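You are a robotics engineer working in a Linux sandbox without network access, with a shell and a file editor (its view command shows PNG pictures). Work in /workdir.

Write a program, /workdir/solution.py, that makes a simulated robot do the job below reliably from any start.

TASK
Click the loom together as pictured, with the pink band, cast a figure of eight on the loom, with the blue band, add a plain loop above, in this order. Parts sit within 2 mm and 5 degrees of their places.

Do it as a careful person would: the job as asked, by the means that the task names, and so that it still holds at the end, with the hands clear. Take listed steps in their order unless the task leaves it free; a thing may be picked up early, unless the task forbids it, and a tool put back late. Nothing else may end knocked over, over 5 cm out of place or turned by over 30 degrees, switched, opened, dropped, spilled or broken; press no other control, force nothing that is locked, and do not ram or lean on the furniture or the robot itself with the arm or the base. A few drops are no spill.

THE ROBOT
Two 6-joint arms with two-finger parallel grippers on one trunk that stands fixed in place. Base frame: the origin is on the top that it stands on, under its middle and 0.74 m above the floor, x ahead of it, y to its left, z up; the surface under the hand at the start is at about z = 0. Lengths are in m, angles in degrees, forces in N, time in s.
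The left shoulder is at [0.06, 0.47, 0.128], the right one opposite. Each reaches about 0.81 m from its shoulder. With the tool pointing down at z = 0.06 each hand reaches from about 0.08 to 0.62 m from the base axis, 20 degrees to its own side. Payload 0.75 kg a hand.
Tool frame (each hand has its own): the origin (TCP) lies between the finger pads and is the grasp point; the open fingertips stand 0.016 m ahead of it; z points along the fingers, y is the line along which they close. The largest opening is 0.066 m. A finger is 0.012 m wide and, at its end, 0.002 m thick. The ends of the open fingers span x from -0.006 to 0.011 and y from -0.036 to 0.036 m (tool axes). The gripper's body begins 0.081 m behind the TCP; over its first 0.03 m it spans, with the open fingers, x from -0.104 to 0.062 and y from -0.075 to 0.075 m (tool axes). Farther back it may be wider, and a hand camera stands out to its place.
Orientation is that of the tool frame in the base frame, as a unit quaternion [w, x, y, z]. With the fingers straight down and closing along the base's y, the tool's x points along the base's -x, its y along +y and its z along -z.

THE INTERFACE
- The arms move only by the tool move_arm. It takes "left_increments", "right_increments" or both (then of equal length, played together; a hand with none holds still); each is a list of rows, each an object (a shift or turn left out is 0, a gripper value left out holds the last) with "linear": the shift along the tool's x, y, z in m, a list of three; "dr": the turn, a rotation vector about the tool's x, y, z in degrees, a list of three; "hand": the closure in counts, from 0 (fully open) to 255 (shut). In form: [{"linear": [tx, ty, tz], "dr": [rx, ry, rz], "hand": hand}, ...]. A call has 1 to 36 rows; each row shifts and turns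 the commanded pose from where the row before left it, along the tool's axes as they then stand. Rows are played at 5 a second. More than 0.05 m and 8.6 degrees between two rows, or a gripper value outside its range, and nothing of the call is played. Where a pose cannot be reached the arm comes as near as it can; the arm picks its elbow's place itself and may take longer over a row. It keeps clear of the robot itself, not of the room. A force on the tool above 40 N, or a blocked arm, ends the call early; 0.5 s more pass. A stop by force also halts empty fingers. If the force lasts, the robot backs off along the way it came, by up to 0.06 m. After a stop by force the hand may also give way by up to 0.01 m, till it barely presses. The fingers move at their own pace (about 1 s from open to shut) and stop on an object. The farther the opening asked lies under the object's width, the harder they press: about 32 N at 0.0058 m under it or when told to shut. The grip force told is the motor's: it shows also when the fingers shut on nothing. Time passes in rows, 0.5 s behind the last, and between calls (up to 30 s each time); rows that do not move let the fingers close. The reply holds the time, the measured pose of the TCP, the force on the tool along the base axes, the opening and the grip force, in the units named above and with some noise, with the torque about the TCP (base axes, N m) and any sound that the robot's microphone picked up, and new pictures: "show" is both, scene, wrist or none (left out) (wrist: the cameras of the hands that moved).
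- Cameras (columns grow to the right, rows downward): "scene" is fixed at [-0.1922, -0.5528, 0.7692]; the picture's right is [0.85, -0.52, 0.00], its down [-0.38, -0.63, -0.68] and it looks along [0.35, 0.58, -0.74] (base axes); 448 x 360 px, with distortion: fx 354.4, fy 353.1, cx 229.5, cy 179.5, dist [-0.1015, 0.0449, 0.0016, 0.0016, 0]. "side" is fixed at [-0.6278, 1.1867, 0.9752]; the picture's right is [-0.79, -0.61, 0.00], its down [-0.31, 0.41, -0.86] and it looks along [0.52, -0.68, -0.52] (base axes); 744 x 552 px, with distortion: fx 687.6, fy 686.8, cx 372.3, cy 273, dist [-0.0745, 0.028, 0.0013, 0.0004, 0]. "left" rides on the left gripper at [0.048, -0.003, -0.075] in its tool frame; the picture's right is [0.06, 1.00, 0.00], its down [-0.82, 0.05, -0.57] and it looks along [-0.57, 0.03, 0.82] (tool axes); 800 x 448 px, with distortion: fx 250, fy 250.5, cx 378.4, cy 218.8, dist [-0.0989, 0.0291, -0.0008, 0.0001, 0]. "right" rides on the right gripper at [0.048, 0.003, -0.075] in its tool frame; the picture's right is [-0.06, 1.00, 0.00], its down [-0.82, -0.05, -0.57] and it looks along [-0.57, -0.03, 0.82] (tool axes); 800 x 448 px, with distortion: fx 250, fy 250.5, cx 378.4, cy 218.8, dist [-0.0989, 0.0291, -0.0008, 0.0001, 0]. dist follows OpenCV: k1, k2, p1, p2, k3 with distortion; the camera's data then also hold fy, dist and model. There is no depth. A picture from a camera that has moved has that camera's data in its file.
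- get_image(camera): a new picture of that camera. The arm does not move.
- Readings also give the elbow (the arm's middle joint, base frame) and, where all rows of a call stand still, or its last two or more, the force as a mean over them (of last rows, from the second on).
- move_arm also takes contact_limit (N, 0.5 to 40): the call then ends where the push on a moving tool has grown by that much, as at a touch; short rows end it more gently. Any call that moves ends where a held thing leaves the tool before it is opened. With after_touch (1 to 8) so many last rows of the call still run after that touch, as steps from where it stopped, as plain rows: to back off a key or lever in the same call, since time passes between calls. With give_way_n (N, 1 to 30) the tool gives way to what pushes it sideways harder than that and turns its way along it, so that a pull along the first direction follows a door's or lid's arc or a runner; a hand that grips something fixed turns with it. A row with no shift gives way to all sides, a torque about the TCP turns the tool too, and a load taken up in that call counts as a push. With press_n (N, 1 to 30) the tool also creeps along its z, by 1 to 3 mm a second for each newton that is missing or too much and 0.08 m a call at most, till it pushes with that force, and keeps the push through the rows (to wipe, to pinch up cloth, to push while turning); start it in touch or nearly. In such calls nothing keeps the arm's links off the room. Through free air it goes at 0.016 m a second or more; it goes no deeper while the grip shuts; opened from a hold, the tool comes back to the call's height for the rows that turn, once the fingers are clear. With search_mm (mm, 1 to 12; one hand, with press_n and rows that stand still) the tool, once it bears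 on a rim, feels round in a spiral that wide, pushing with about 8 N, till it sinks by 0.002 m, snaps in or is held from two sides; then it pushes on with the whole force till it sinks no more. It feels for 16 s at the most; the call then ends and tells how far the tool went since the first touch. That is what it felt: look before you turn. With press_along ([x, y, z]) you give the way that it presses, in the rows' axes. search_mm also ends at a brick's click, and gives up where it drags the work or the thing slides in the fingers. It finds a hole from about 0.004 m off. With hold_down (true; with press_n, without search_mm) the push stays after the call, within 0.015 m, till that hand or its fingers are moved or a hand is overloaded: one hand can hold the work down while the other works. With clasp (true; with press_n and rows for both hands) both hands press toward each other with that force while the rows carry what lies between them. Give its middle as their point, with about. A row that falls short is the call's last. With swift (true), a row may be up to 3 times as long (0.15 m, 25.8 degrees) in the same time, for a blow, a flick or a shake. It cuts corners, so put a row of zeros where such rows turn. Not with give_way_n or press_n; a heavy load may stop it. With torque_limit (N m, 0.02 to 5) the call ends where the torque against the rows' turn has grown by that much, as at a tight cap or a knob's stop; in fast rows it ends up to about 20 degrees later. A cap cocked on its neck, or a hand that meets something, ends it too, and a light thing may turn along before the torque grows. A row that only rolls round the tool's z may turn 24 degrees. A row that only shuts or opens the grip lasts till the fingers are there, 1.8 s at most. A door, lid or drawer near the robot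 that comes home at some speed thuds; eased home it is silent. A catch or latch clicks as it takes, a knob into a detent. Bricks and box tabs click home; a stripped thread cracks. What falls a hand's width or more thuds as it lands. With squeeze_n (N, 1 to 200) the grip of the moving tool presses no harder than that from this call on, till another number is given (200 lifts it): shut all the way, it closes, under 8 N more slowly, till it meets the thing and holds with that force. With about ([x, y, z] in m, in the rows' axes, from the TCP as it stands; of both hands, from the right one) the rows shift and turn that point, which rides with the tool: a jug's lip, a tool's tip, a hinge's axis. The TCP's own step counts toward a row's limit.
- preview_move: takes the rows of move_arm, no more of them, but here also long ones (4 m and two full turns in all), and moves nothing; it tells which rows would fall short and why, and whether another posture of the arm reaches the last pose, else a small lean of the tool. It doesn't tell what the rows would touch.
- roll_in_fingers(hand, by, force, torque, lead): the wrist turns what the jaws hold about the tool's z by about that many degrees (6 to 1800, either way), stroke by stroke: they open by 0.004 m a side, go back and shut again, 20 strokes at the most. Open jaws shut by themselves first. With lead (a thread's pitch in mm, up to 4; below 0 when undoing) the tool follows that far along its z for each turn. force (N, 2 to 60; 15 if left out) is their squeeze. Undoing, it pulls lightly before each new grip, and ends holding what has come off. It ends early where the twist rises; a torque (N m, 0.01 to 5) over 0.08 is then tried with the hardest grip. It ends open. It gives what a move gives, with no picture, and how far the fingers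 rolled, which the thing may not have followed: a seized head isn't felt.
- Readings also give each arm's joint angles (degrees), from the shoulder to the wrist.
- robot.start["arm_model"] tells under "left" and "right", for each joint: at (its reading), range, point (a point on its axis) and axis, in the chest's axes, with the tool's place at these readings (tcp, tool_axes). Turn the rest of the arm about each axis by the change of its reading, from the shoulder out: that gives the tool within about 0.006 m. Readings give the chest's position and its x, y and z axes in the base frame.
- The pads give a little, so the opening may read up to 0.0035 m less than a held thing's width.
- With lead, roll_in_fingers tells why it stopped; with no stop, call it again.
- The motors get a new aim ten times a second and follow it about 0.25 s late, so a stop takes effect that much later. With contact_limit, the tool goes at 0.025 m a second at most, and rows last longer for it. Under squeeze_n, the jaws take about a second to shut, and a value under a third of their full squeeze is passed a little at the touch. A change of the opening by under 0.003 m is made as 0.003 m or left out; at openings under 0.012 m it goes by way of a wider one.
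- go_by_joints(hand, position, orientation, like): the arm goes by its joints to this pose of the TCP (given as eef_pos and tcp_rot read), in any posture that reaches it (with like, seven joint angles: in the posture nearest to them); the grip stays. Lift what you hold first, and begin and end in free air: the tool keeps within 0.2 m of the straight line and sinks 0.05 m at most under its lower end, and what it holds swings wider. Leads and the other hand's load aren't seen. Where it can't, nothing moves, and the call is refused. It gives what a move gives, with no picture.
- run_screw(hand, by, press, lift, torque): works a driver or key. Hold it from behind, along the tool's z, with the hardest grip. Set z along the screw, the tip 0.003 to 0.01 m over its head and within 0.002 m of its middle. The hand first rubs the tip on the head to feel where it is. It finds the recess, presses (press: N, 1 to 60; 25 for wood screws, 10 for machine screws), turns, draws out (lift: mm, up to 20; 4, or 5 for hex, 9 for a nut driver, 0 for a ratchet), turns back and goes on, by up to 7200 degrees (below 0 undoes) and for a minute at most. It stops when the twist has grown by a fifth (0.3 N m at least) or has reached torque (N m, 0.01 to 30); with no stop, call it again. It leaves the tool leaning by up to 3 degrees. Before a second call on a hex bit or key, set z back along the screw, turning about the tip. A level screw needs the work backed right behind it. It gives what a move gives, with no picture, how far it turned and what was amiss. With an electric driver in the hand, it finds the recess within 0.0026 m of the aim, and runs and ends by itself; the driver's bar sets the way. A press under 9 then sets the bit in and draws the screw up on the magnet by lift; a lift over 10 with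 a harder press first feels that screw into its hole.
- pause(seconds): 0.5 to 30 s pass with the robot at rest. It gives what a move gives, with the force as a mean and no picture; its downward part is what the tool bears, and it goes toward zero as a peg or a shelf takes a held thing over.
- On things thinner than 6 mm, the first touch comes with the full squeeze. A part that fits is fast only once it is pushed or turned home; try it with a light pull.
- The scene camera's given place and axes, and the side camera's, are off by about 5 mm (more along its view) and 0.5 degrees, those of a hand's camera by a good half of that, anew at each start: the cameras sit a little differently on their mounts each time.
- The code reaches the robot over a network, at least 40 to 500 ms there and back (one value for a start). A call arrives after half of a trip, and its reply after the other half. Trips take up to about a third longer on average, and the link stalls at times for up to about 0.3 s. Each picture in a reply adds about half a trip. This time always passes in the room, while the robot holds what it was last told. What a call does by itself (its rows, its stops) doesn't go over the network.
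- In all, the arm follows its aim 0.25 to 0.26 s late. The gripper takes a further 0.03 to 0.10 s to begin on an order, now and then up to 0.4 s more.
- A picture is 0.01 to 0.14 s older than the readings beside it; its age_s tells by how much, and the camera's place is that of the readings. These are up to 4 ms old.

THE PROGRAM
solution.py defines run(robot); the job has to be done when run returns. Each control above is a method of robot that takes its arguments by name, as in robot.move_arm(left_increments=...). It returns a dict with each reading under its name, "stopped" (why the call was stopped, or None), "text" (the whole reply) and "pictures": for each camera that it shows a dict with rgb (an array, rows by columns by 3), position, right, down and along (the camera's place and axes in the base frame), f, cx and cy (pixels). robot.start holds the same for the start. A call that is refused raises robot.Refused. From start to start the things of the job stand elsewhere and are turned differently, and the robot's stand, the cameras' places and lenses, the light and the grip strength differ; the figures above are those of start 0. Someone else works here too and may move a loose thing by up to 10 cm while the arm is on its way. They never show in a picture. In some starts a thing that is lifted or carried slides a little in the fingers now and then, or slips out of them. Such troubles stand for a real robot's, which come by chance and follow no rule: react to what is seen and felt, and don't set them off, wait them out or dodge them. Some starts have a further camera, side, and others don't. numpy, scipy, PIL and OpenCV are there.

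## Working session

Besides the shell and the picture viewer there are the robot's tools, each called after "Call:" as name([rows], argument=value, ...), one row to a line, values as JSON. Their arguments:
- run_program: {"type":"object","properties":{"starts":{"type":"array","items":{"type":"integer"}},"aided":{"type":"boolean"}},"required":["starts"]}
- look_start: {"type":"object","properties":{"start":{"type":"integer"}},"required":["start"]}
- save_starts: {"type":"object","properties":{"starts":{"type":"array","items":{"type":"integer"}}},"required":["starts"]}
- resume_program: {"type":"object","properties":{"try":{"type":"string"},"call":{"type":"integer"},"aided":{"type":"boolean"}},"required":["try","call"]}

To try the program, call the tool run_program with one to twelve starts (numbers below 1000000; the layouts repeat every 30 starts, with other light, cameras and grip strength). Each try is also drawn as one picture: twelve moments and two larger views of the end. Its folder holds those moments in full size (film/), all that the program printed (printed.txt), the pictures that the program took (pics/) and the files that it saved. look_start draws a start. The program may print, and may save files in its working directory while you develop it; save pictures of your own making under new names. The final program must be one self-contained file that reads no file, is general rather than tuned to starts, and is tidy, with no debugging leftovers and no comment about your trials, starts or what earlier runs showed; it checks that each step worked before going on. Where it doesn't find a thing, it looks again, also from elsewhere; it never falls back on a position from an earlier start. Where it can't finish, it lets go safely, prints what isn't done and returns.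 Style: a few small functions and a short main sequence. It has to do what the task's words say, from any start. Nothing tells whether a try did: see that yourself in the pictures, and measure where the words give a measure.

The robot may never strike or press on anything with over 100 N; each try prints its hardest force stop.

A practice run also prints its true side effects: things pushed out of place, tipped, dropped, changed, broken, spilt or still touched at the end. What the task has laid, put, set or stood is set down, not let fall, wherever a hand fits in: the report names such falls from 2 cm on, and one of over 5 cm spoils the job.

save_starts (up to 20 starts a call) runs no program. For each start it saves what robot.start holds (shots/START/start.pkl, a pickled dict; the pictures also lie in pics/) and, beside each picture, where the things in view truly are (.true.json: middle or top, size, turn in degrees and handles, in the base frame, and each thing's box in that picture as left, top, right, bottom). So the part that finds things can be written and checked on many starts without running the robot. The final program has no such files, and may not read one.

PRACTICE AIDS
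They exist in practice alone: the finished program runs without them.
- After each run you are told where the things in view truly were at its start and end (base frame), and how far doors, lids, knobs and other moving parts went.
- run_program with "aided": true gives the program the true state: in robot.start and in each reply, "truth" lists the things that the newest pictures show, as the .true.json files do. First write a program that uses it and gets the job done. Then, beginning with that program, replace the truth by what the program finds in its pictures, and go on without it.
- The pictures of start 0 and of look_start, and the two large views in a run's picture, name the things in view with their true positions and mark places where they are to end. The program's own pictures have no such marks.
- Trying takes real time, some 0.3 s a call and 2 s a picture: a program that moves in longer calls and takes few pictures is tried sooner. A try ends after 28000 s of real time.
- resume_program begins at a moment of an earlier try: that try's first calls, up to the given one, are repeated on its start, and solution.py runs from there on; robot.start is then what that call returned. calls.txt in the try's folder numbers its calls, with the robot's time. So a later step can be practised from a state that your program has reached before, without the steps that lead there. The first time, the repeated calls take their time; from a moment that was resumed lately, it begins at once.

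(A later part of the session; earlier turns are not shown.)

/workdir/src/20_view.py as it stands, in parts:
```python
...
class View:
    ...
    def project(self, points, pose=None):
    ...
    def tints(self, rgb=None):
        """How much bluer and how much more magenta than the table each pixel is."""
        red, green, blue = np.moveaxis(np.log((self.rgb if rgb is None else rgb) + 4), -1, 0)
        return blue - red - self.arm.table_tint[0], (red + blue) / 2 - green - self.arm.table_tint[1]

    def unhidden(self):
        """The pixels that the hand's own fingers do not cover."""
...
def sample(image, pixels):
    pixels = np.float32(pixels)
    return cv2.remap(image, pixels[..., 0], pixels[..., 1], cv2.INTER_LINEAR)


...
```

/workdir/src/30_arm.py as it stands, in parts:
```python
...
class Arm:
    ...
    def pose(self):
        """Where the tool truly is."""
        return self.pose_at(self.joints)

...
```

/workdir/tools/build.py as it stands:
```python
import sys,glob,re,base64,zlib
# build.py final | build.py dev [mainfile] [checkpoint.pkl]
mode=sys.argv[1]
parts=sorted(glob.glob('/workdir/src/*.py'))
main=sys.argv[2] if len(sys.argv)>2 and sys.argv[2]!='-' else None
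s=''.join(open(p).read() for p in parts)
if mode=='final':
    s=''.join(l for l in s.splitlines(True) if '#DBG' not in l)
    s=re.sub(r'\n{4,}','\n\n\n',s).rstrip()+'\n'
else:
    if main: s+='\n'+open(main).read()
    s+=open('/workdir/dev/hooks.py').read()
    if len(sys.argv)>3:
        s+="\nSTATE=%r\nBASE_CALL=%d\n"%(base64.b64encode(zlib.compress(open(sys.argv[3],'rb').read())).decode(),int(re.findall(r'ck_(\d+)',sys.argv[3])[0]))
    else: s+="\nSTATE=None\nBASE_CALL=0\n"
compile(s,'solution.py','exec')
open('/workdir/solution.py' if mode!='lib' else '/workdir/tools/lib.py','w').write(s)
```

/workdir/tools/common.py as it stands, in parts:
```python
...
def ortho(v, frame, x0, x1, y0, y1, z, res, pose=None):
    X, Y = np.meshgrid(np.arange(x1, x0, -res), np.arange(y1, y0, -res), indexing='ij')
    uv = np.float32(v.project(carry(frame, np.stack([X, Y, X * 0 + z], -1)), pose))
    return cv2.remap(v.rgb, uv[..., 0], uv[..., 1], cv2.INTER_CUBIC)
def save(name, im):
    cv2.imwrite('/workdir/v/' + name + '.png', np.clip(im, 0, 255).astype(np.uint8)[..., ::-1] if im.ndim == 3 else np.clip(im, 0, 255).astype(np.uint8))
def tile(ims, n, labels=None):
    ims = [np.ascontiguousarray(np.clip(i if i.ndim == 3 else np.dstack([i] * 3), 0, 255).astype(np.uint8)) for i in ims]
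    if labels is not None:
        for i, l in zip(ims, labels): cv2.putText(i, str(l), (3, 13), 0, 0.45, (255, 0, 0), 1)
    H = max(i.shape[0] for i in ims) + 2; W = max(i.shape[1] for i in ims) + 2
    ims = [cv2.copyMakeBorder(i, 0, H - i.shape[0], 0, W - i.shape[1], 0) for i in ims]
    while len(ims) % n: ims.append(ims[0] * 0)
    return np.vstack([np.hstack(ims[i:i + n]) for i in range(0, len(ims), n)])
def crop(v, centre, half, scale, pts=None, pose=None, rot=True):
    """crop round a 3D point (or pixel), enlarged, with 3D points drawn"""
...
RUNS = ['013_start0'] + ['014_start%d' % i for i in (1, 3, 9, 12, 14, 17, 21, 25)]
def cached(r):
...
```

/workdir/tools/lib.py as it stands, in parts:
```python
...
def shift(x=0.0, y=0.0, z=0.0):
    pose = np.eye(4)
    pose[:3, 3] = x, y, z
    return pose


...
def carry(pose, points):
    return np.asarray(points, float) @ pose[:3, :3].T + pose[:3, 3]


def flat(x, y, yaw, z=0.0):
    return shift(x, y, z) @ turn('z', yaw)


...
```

```bash
cd /workdir; ls start0/pics shots/0 shots/0/pics; cat shots/0/pics/000_scene.true.json | head -120
```

```text
shots/0:
pics
start.pkl

shots/0/pics:
000_left.json
000_left.png
000_left.true.json
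000_right.json
000_right.png
000_right.true.json
000_scene.json
000_scene.png
000_scene.true.json
000_side.json
000_side.png
000_side.true.json

start0/pics:
000_left.json
000_left.png
000_right.json
000_right.png
000_scene.json
000_scene.png
000_side.json
000_side.png
{"time_s": 0.0, "things": [{"name": "cross piece", "centre": [0.259, -0.112, 0.005], "size": [0.014, 0.043, 0.009], "yaw": -147.0, "tilt": 0, "foot_top_z": [0.0, 0.009], "box": [278, 200, 294, 209]}, {"name": "cross piece", "centre": [0.063, -0.325, 0.005], "size": [0.014, 0.043, 0.009], "yaw": 63.0, "tilt": 0, "foot_top_z": [0.0, 0.009], "box": [264, 300, 284, 309]}, {"name": "cross piece", "centre": [0.353, -0.039, 0.005], "size": [0.014, 0.043, 0.009], "yaw": -43.0, "tilt": 0, "foot_top_z": [0.0, 0.009], "box": [293, 171, 299, 182]}, {"name": "cross piece", "centre": [0.254, -0.192, 0.005], "size": [0.014, 0.043, 0.009], "yaw": 102.0, "tilt": 0, "foot_top_z": [0.0, 0.009], "box": [298, 221, 309, 233]}, {"name": "peg bar", "centre": [0.09, 0.2, 0.004], "size": [0.109, 0.009, 0.023], "yaw": 172.0, "tilt": 92, "foot_top_z": [-0.001, 0.009], "box": [163, 152, 198, 166]}, {"name": "peg bar", "centre": [0.325, 0.124, 0.004], "size": [0.109, 0.009, 0.023], "yaw": -117.0, "tilt": 92, "foot_top_z": [-0.001, 0.009], "box": [252, 135, 263, 159]}, {"name": "peg bar", "centre": [0.196, 0.273, 0.004], "size": [0.109, 0.009, 0.023], "yaw": -77.0, "tilt": 92, "foot_top_z": [-0.001, 0.009], "box": [187, 125, 214, 145]}, {"name": "peg bar", "centre": [0.254, 0.211, 0.004], "size": [0.109, 0.009, 0.023], "yaw": 84.0, "tilt": 92, "foot_top_z": [-0.001, 0.009], "box": [215, 129, 235, 151]}, {"name": "loom board", "centre": [0.185, -0.03, 0.009], "size": [0.324, 0.084, 0.017], "yaw": -90.0, "tilt": 0, "foot_top_z": [0.0, 0.017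], "box": [210, 159, 290, 240]}, {"name": "cast-on chart", "centre": [0.449, -0.25, 0.089], "size": [0.3, 0.133, 0.179], "yaw": -90.0, "tilt": 0, "foot_top_z": [0.0, 0.179], "box": [317, 128, 455, 264]}, {"name": "leaflet", "centre": [0.505, 0.191, 0.133], "size": [0.42, 0.193, 0.265], "yaw": -93.0, "tilt": 0, "foot_top_z": [0.0, 0.265], "box": [236, 20, 363, 165]}]}
```

View /workdir/start0/pics/000_scene.png

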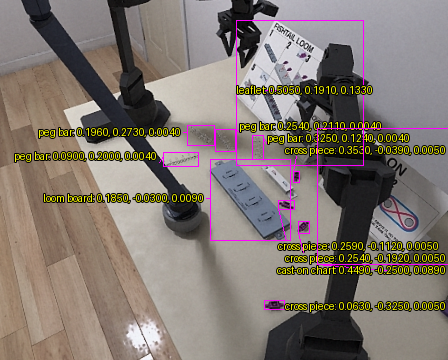

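View /workdir/start0/pics/000_right.png

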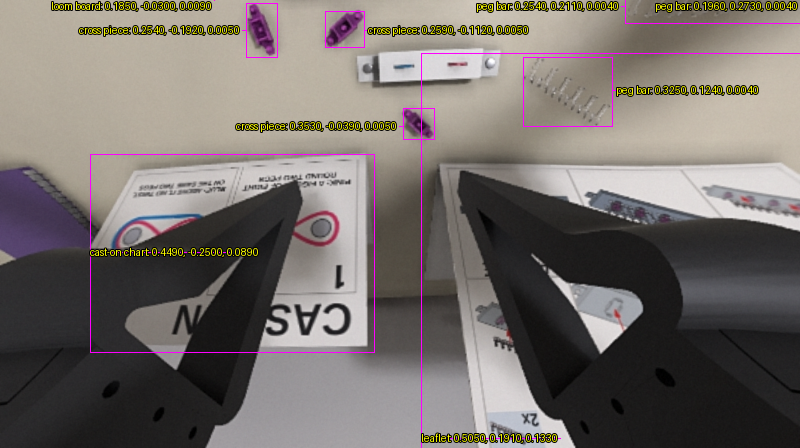

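```bash
cd /workdir; ls -lt v | head -60; python3 tools/build.py lib; cat > tools/t23.py <<'E'
from common import *
log,V,sc,views=cached('013_start0')
print(log['extra']['close'])
print(list(V))
for k,t in log['extra']['parts'].items(): print(t)
E
cd tools; python3 t23.py
```

```text
total 448720
-rw-r--r-- 1 agent agent   150440 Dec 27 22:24 a.png
-rw-r--r-- 1 agent agent 49807713 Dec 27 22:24 cal_014_start25.pkl
-rw-r--r-- 1 agent agent 49806663 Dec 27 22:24 cal_014_start21.pkl
-rw-r--r-- 1 agent agent 50993060 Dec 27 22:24 cal_014_start17.pkl
-rw-r--r-- 1 agent agent 46516020 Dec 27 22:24 cal_014_start14.pkl
-rw-r--r-- 1 agent agent 49837390 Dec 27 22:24 cal_014_start12.pkl
-rw-r--r-- 1 agent agent 49866734 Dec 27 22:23 cal_014_start9.pkl
-rw-r--r-- 1 agent agent 49827327 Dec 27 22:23 cal_014_start3.pkl
-rw-r--r-- 1 agent agent 50961546 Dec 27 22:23 cal_014_start1.pkl
-rw-r--r-- 1 agent agent 47657423 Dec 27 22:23 cal_013_start0.pkl
-rw-r--r-- 1 agent agent  2061690 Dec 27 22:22 glob2.pkl
-rw-r--r-- 1 agent agent  1238058 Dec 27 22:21 glob.pkl
-rw-r--r-- 1 agent agent    74343 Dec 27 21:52 b.png
-rw-r--r-- 1 agent agent     3548 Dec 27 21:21 fing.pkl
-rw-r--r-- 1 agent agent    10214 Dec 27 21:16 cal5b.pkl
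-rw-r--r-- 1 agent agent    10180 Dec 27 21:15 cal5.pkl
-rw-r--r-- 1 agent agent  1413847 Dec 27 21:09 c.png
-rw-r--r-- 1 agent agent  3041143 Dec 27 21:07 m2.png
-rw-r--r-- 1 agent agent  3041143 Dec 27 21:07 m.png
-rw-r--r-- 1 agent agent  3095472 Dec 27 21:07 m1.png
-rw-r--r-- 1 agent agent    30454 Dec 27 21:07 survey.txt
[('l16', (0.196, 0.273, 0.004), 0), ('l17', (0.196, 0.273, 0.004), 180), ('l18', (0.254, 0.211, 0.004), 0), ('l19', (0.254, 0.211, 0.004), 180), ('l20', (0.09, 0.2, 0.004), 0), ('l21', (0.09, 0.2, 0.004), 180), ('l22', (0.325, 0.124, 0.004), 0), ('l23', (0.325, 0.124, 0.004), 180), ('r16', (0.254, -0.192, 0.005), 0), ('r17', (0.254, -0.192, 0.005), 180), ('r18', (0.259, -0.112, 0.005), 0), ('r19', (0.259, -0.112, 0.005), 180), ('r20', (0.353, -0.039, 0.005), 0)]
['l1', 'l2', 'l3', 'l4', 'l5', 'l6', 'r1', 'r2', 'r3', 'r4', 'r5', 'r6', 'l7', 'l8', 'l9', 'l10', 'l11', 'l12', 'l13', 'l14', 'l15', 'r7', 'r8', 'r9', 'r10', 'r11', 'r12', 'r13', 'r14', 'r15', 'l16', 'l17', 'l18', 'l19', 'l20', 'l21', 'l22', 'l23', 'r16', 'r17', 'r18', 'r19', 'r20']
{'name': 'cross piece', 'centre': [0.259, -0.112, 0.005], 'size': [0.014, 0.043, 0.009], 'yaw': -147.0, 'tilt': 0, 'foot_top_z': [0.0, 0.009]}
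{'name': 'cross piece', 'centre': [0.063, -0.325, 0.005], 'size': [0.014, 0.043, 0.009], 'yaw': 63.0, 'tilt': 0, 'foot_top_z': [0.0, 0.009]}
{'name': 'cross piece', 'centre': [0.353, -0.039, 0.005], 'size': [0.014, 0.043, 0.009], 'yaw': -43.0, 'tilt': 0, 'foot_top_z': [0.0, 0.009]}
{'name': 'cross piece', 'centre': [0.254, -0.192, 0.005], 'size': [0.014, 0.043, 0.009], 'yaw': 102.0, 'tilt': 0, 'foot_top_z': [0.0, 0.009]}
{'name': 'peg bar', 'centre': [0.09, 0.2, 0.004], 'size': [0.109, 0.009, 0.023], 'yaw': 172.0, 'tilt': 92, 'foot_top_z': [-0.001, 0.009]}
{'name': 'peg bar', 'centre': [0.325, 0.124, 0.004], 'size': [0.109, 0.009, 0.023], 'yaw': -117.0, 'tilt': 92, 'foot_top_z': [-0.001, 0.009]}
{'name': 'peg bar', 'centre': [0.196, 0.273, 0.004], 'size': [0.109, 0.009, 0.023], 'yaw': -77.0, 'tilt': 92, 'foot_top_z': [-0.001, 0.009]}
{'name': 'peg bar', 'centre': [0.254, 0.211, 0.004], 'size': [0.109, 0.009, 0.023], 'yaw': 84.0, 'tilt': 92, 'foot_top_z': [-0.001, 0.009]}
```

```bash
cd /workdir/tools; cat > t23.py <<'E'
from common import *
log,V,sc,views=cached('013_start0')
ims=[V[n].rgb[::-1,::-1] for n in ('l2','r2','l1','r1')]
save('a',tile(ims,2))
ims=[]
for n,c,e in log['extra']['close']:
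    if n in('l16','l17','l18','l19'): ims.append(crop(V[n],c,(60,120),3))
save('b',tile(ims,4))
E
python3 t23.py
```

```text
(no output)
```

View /workdir/v/a.png

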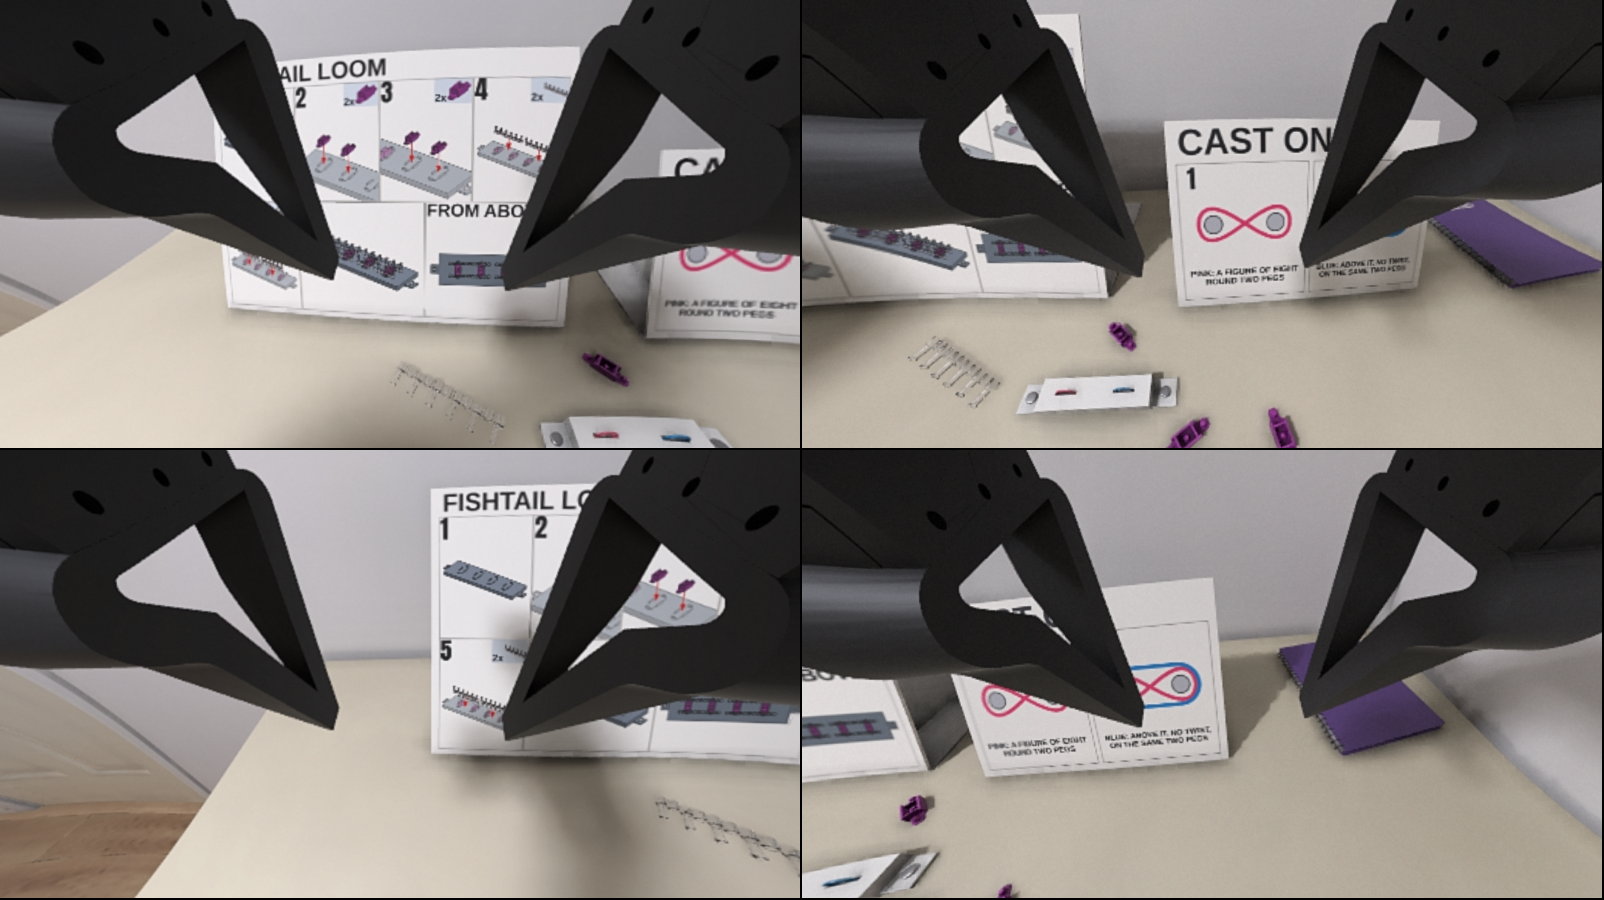

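View /workdir/v/b.png

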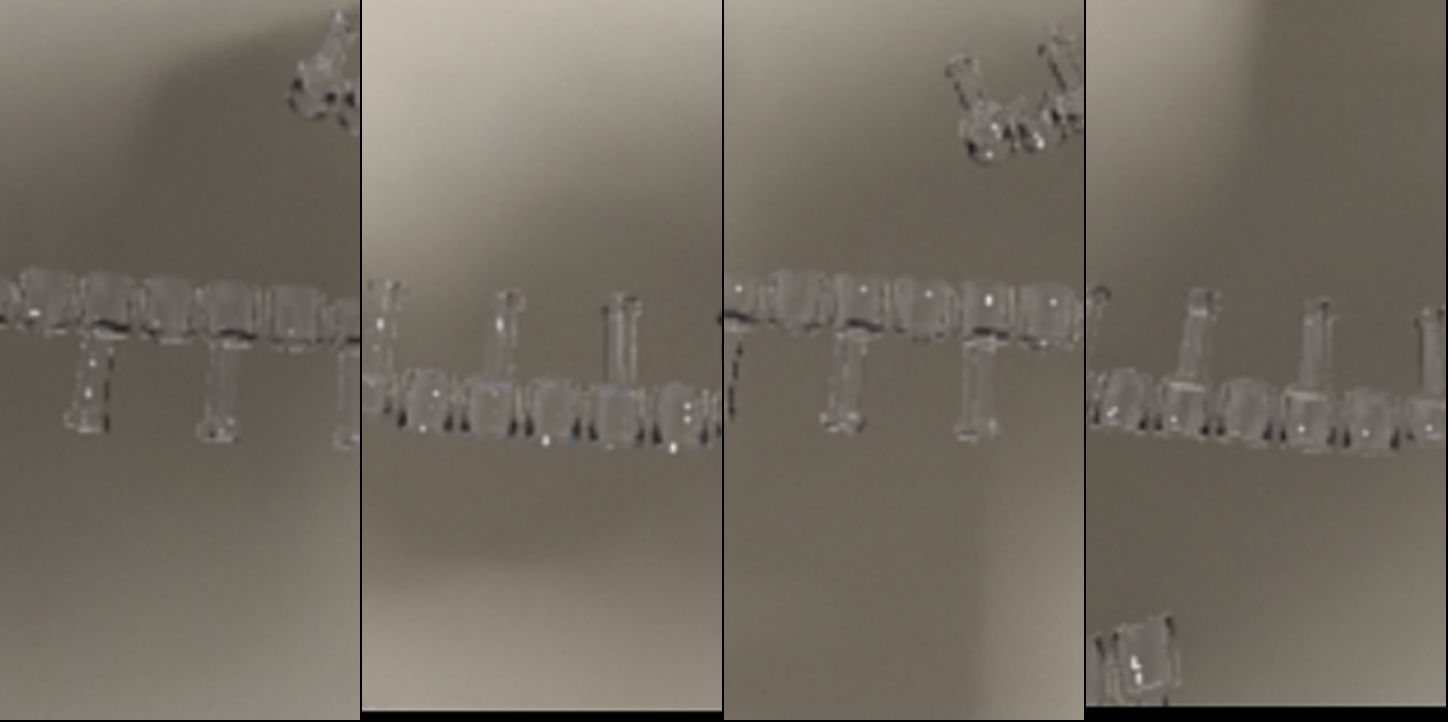

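```bash
cd /workdir/tools; cat > t23.py <<'E'
from common import *
ims=[];lab=[]
for r in RUNS[:4]:
    log,V,sc,views=cached(r)
    for n,c,e in log['extra']['close']:
        t=log['extra']['parts'][c]
        if t['name']=='cross piece' and len(ims)<12:
            ims.append(crop(V[n],c,(65,45),4)); lab.append(r[4:]+n)
save('a',tile(ims,3,lab))
E
python3 t23.py
```

```text
(no output)
```

View /workdir/v/a.png

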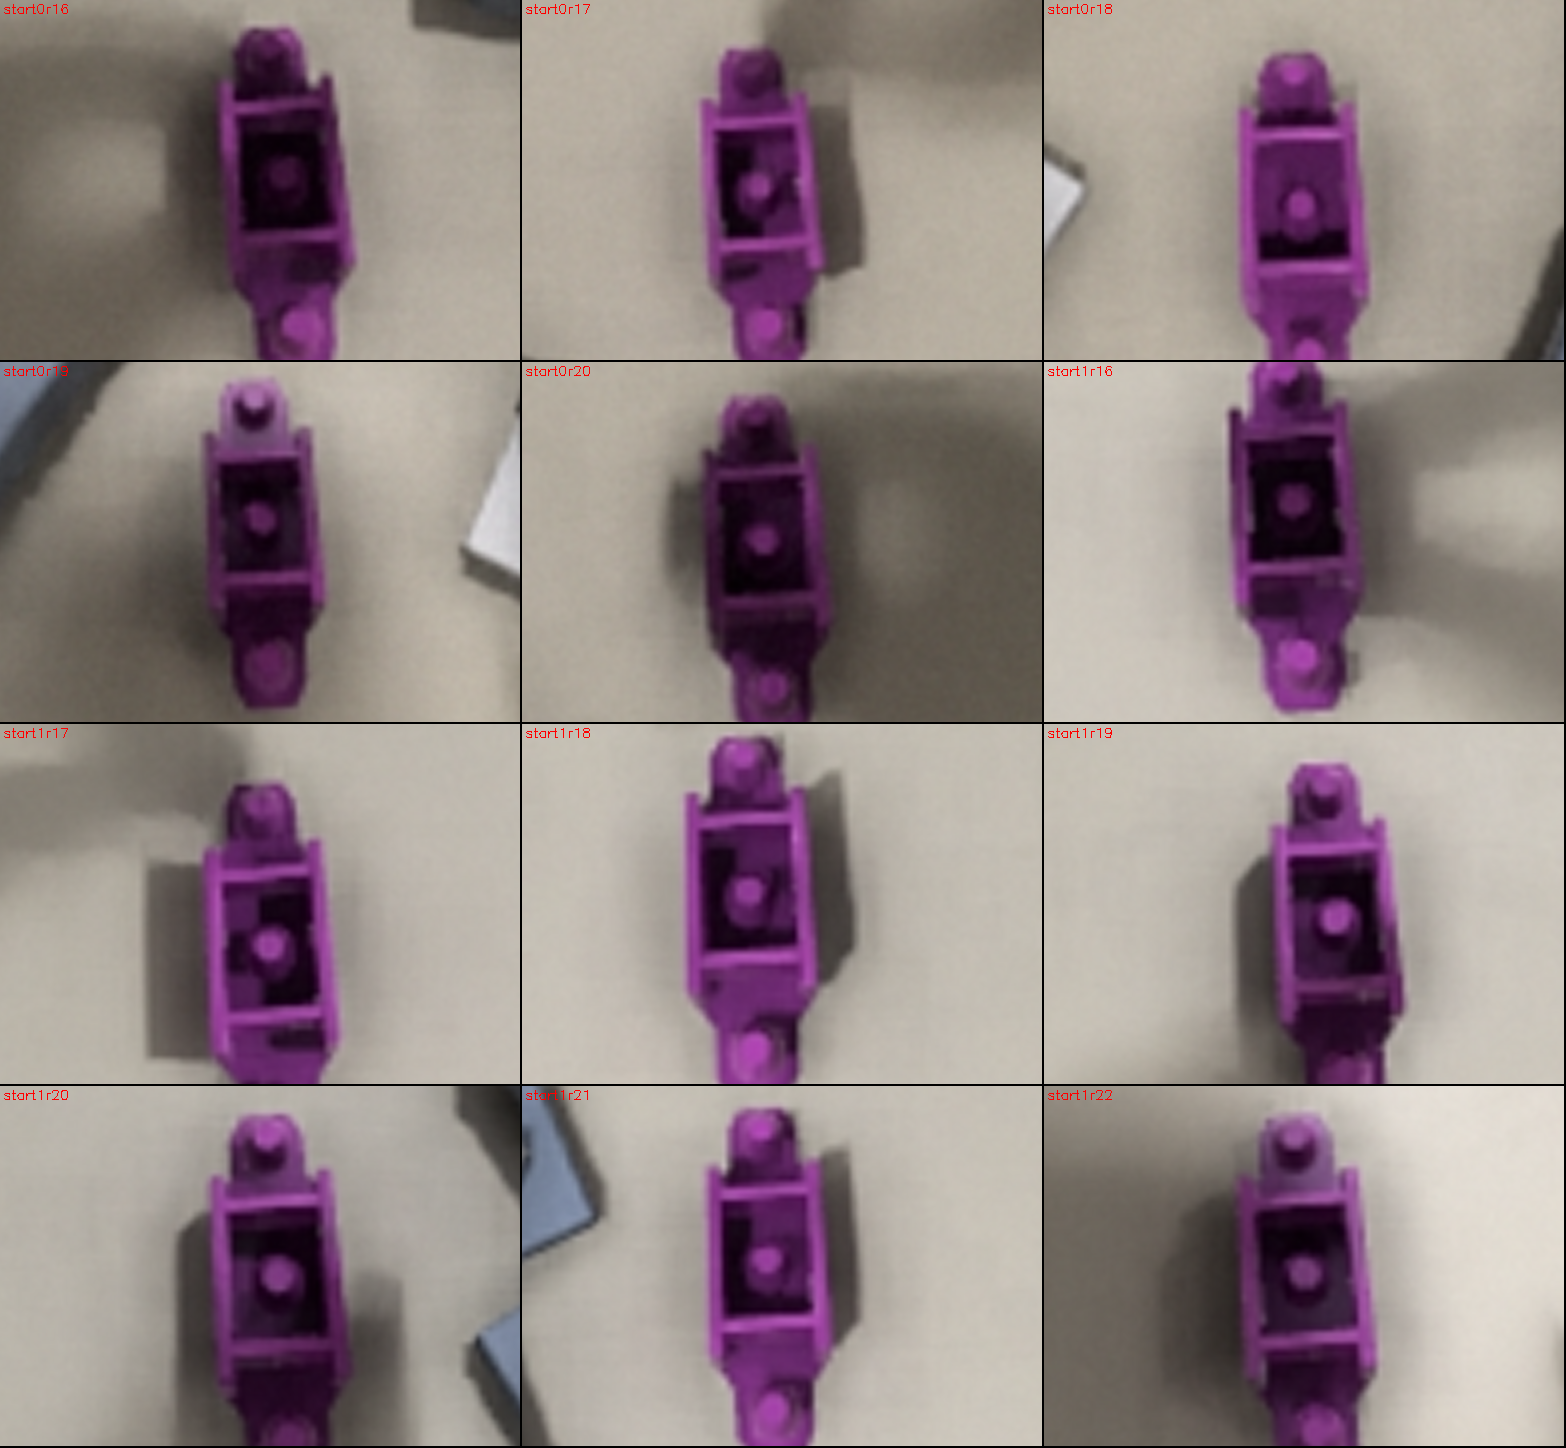

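```bash
cd /workdir/tools; cat > t23.py <<'E'
from common import *
ims=[];lab=[];c=[]
for r in RUNS[:6]:
    log,V,sc,views=cached(r)
    for v in views[12:]:
        free=np.float32(v.unhidden())
        for y in (-.09,-.03,.03,.09):
            p=carry(sc.board,[0,y,.014]); 
            pts=carry(sc.board,[[x,y+d,.014] for x in(-.025,0,.025) for d in (-.012,.012)])
            if sample(free,v.project(pts)[None]).min()>0.9:
                L=carry(inv(v.pose),p); c.append((L[2],crop(v,p,(55,55),3.5),r[4:]+v.name+' %.0f'%(norm(L)*1e3)))
c.sort(key=lambda x:x[0])
save('a',tile([x[1] for x in c[:12]],4,[x[2] for x in c[:12]]))
E
python3 t23.py
```

```text
(no output)
```

View /workdir/v/a.png

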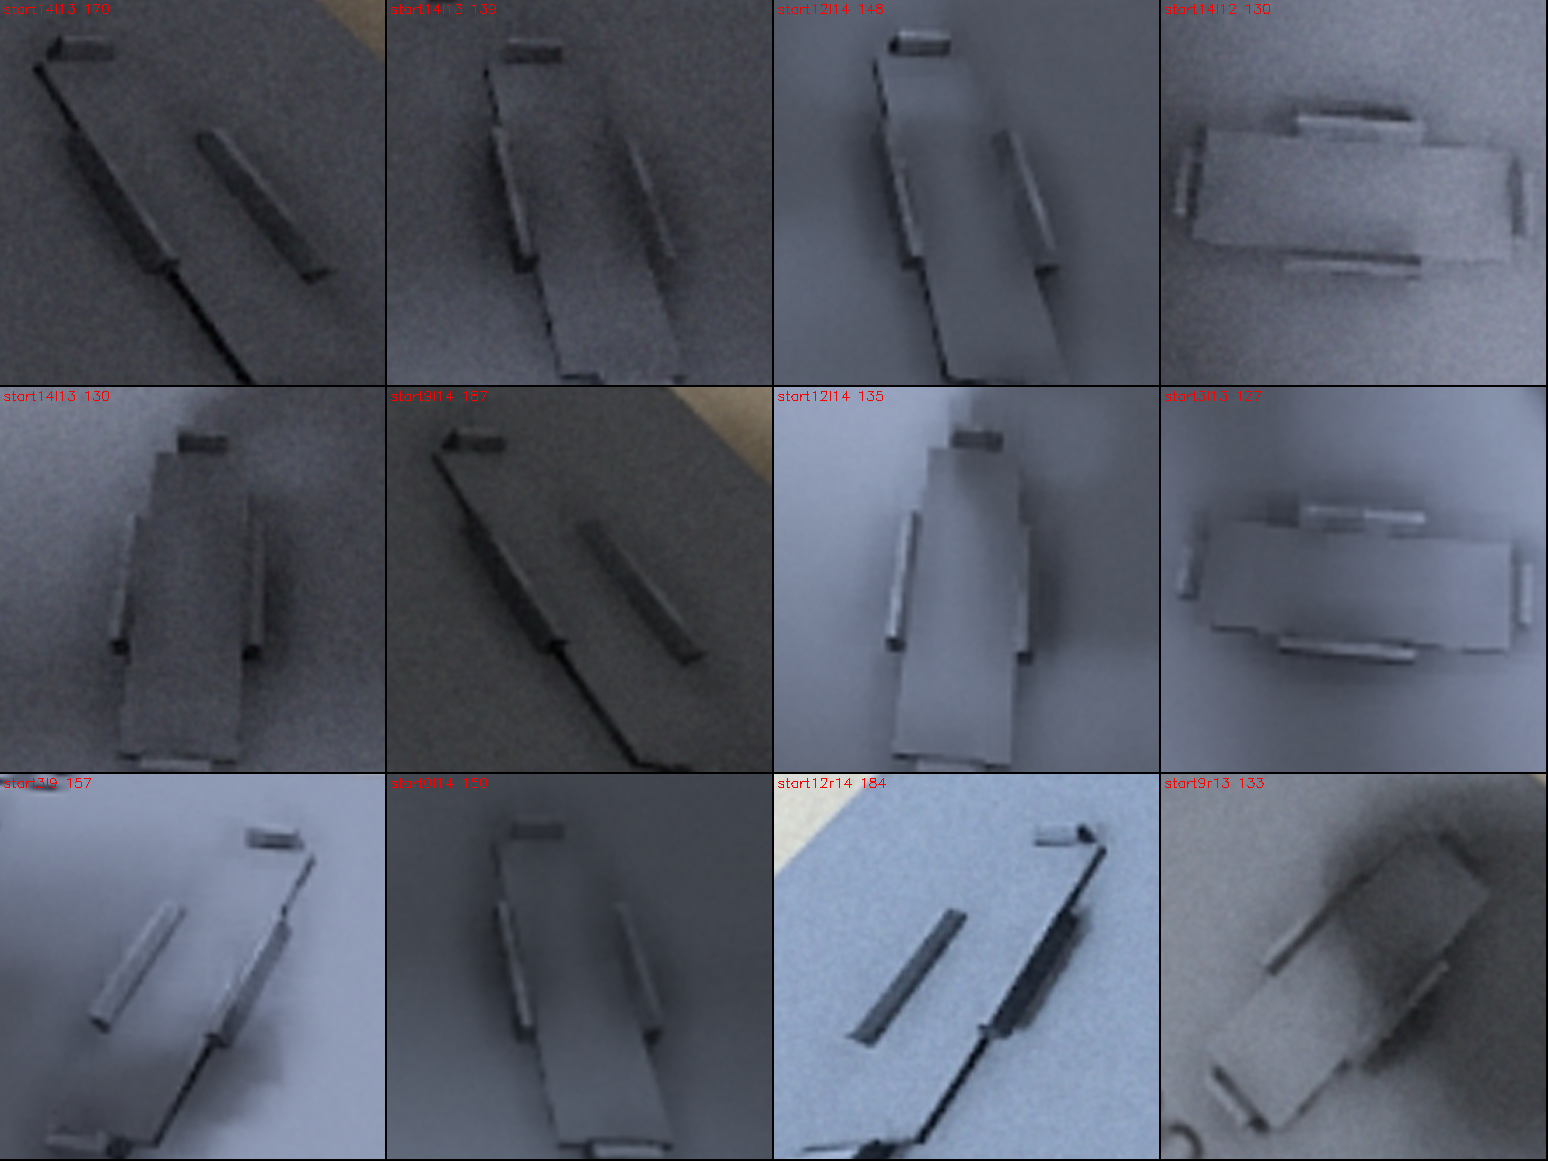

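```bash
cd /workdir/tools; cat > t24.py <<'E'
from common import *
Z=(0.010,0.012,0.0135,0.015,0.017)
acc={z:0 for z in Z}; n=0
sacc={z:0 for z in (0.002,0.012,0.015,0.02)}; sn=0; scol={z:0 for z in sacc}
for r in RUNS:
    log,V,sc,views=cached(r)
    for v in views[12:]:
        free=np.float32(v.unhidden())
        g=np.log(v.rgb.mean(-1)+4); g=np.hypot(cv2.Sobel(g,cv2.CV_32F,1,0),cv2.Sobel(g,cv2.CV_32F,0,1))
        for y in (-.09,-.03,.03,.09):
            p=carry(sc.board,[0,y,.014]); 
            pts=carry(sc.board,[[x,y+d,.014] for x in(-.025,0,.025) for d in (-.012,.012)])
            if sample(free,v.project(pts)[None]).min()>0.9 and norm(p-v.pose[:3,3])<0.19:
                for z in Z:
                    X,Y=np.meshgrid(np.arange(.03,-.03,-1e-4),np.arange(.015,-.015,-1e-4),indexing='ij')
                    acc[z]=acc[z]+np.minimum(sample(g,v.project(carry(sc.board,np.stack([X,Y+y,X*0+z],-1)))),1)
                n+=1
        pts=carry(sc.board,[[.11+x,d,.014] for x in(-.02,0,.02) for d in (-.08,0,.08)])
        if sample(free,v.project(pts)[None]).min()>0.9:
            for z in sacc:
                X,Y=np.meshgrid(np.arange(.035,-.035,-2.5e-4),np.arange(.09,-.09,-2.5e-4),indexing='ij')
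                uv=v.project(carry(sc.board,np.stack([X+.11,Y,X*0+z],-1)))
                sacc[z]=sacc[z]+np.minimum(sample(g,uv),1); scol[z]=scol[z]+sample(v.rgb,uv)
            sn+=1
print(n,sn)
def grid(im,step):
    im=np.dstack([im]*3) if im.ndim==2 else im.copy()
    h,w=im.shape[:2]
    for k in range(-20,21):
        if 0<=h//2+k*step<h: im[h//2+k*step,:8]=(255,0,0); im[h//2+k*step,w//2-1:w//2+2]=(255,0,0)
        if 0<=w//2+k*step<w: im[:8,w//2+k*step]=(255,0,0); im[h//2-1:h//2+2,w//2+k*step]=(255,0,0)
    return im
save('a',tile([grid(acc[z]/n*400,50) for z in Z],5,Z))
save('b',tile([grid(x,40) for z in sacc for x in (sacc[z]/sn*300,scol[z]/sn)],2,[z for z in sacc for _ in (0,1)]))
E
python3 t24.py
```

```text
238 6
```

View /workdir/v/a.png

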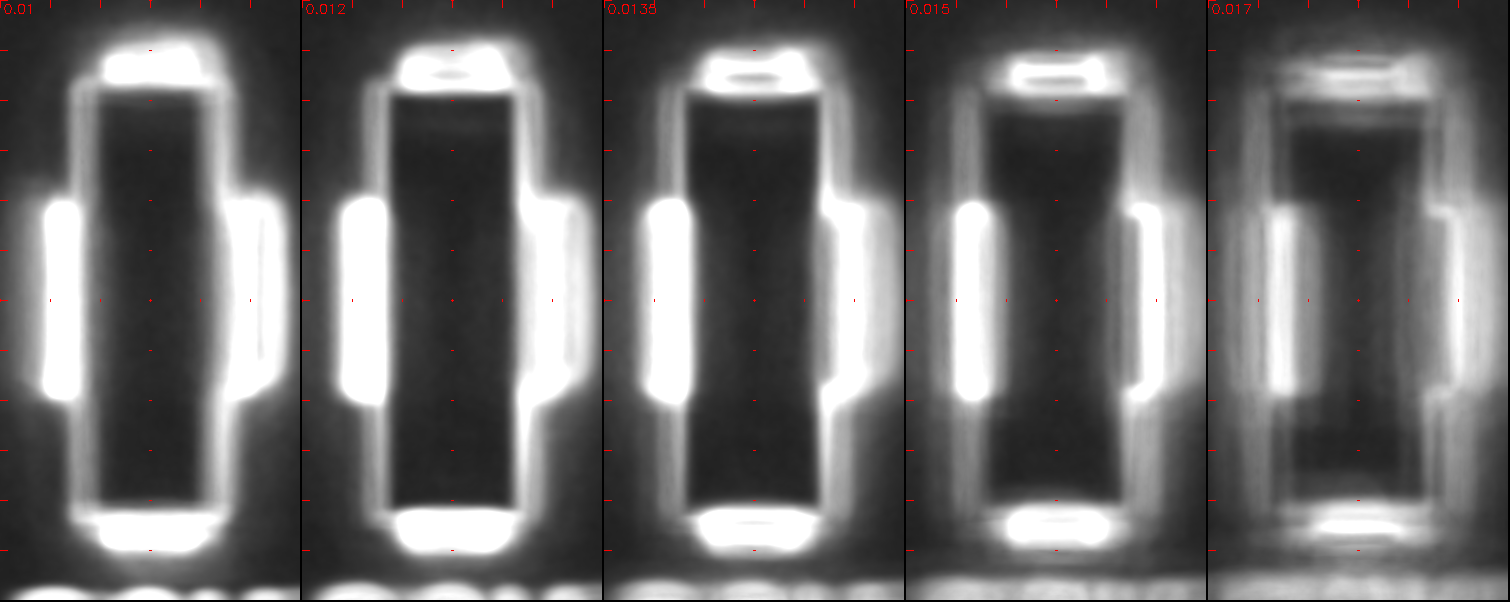

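View /workdir/v/b.png

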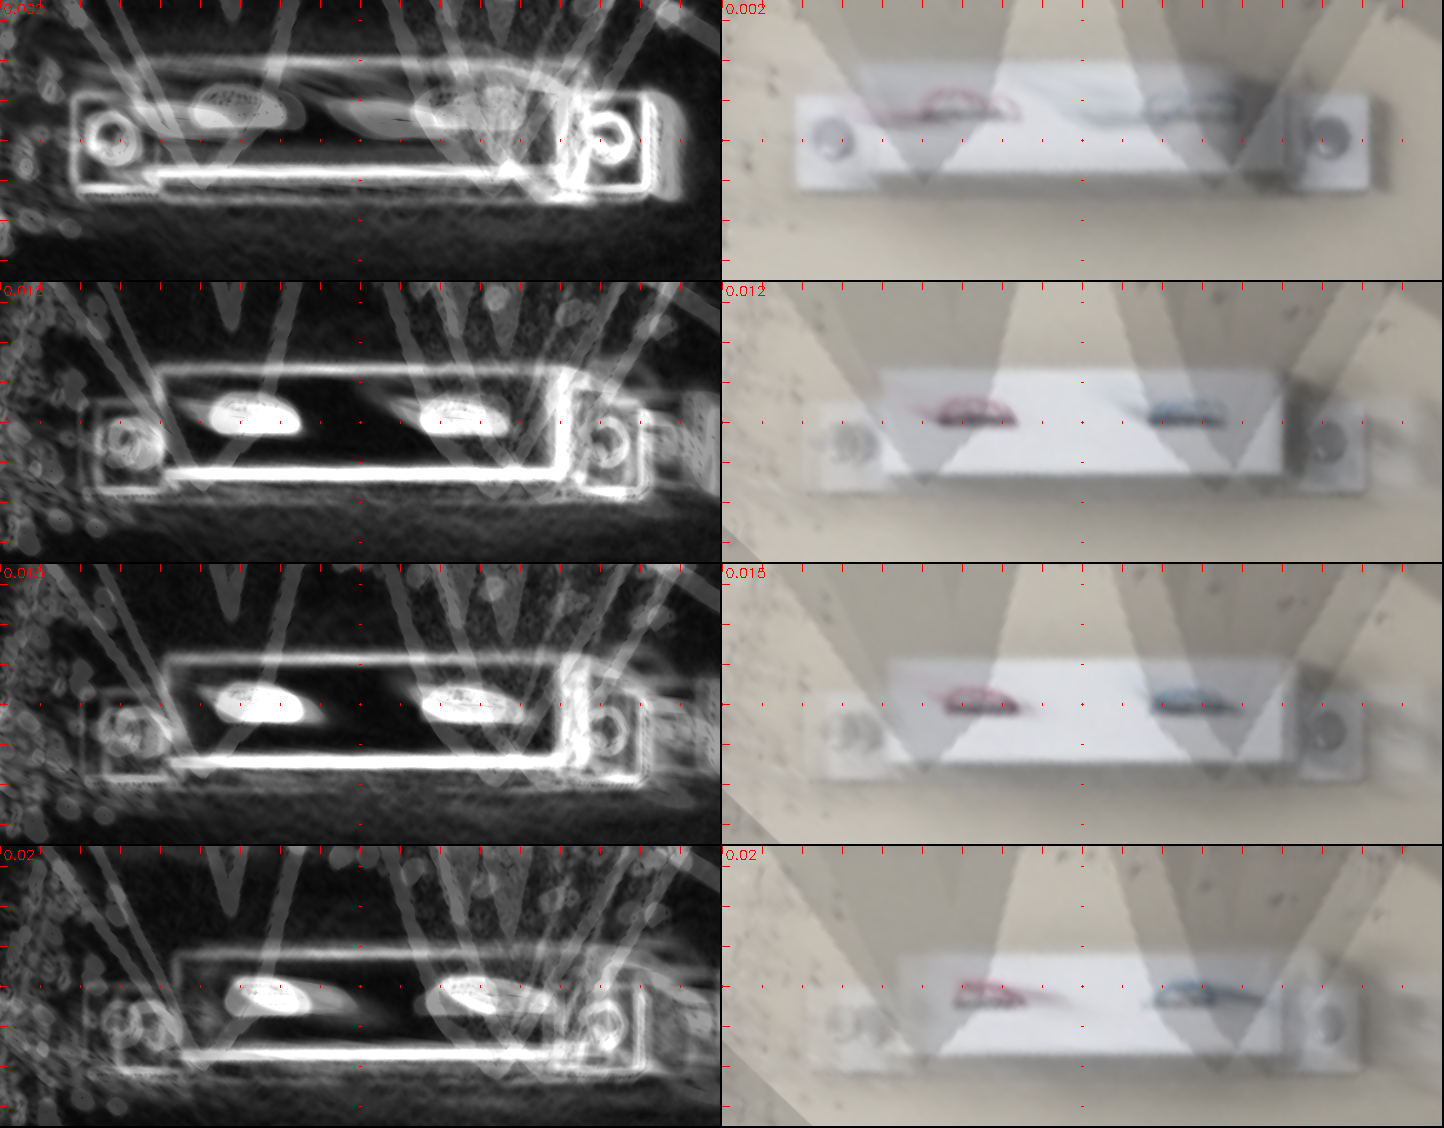

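```bash
cd /workdir/tools; cat > t25.py <<'E'
from common import *
log,V,sc,views=cached('014_start1')
ims=[]
def grid(im,step):
    im=np.dstack([im]*3) if im.ndim==2 else im.copy()
    h,w=im.shape[:2]
    for k in range(-20,21):
        for j in range(-20,21):
            if 0<=h//2+k*step<h and 0<=w//2+j*step<w: im[h//2+k*step-1:h//2+k*step+1,w//2+j*step-1:w//2+j*step+1]=(0,255,0)
    return im
for n,c,e in log['extra']['close']:
    t=log['extra']['parts'][c]
    if n in('r18','r21'):
        v=V[n]
        F=flat(c[0],c[1],t['yaw']+90)
        m=v.tints()[1]>0.3
        im=ortho(v,F,-.04,.04,-.02,.02,.006,2e-4); mm=(v.tints(np.maximum(im,0))[1]>0.3)
        ys,xs=np.nonzero(mm); F=F@shift(.04-(ys.min()+ys.max())/2*2e-4,.02-(xs.min()+xs.max())/2*2e-4)
        for z in (0.002,0.006,0.009):
            ims.append(grid(ortho(v,F,-.028,.028,-.012,.012,z,1e-4)*1.3,50))
save('a',tile(ims,6))
# side views
c=[]
for r in RUNS:
    log,V,sc,views=cached(r)
    for k,t in log['extra']['parts'].items():
        if t['name']!='cross piece': continue
        for v in V.values():
            d=v.pose[:3,3]-k; el=np.degrees(np.arcsin(d[2]/norm(d)))
            L=carry(inv(v.pose),k); u=v.project(np.array(k))
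            if el<45 and L[2]>0.02 and 30<u[0]<770 and 30<u[1]<420 and v.unhidden()[int(u[1]),int(u[0])]:
                c.append((L[2]*np.sqrt(el),crop(v,k,45,4),'%s el%.0f'%(v.name,el)))
c.sort(key=lambda x:x[0])
save('b',tile([x[1] for x in c[:8]],4,[x[2] for x in c[:8]]))
E
python3 t25.py
```

```text
(no output)
```

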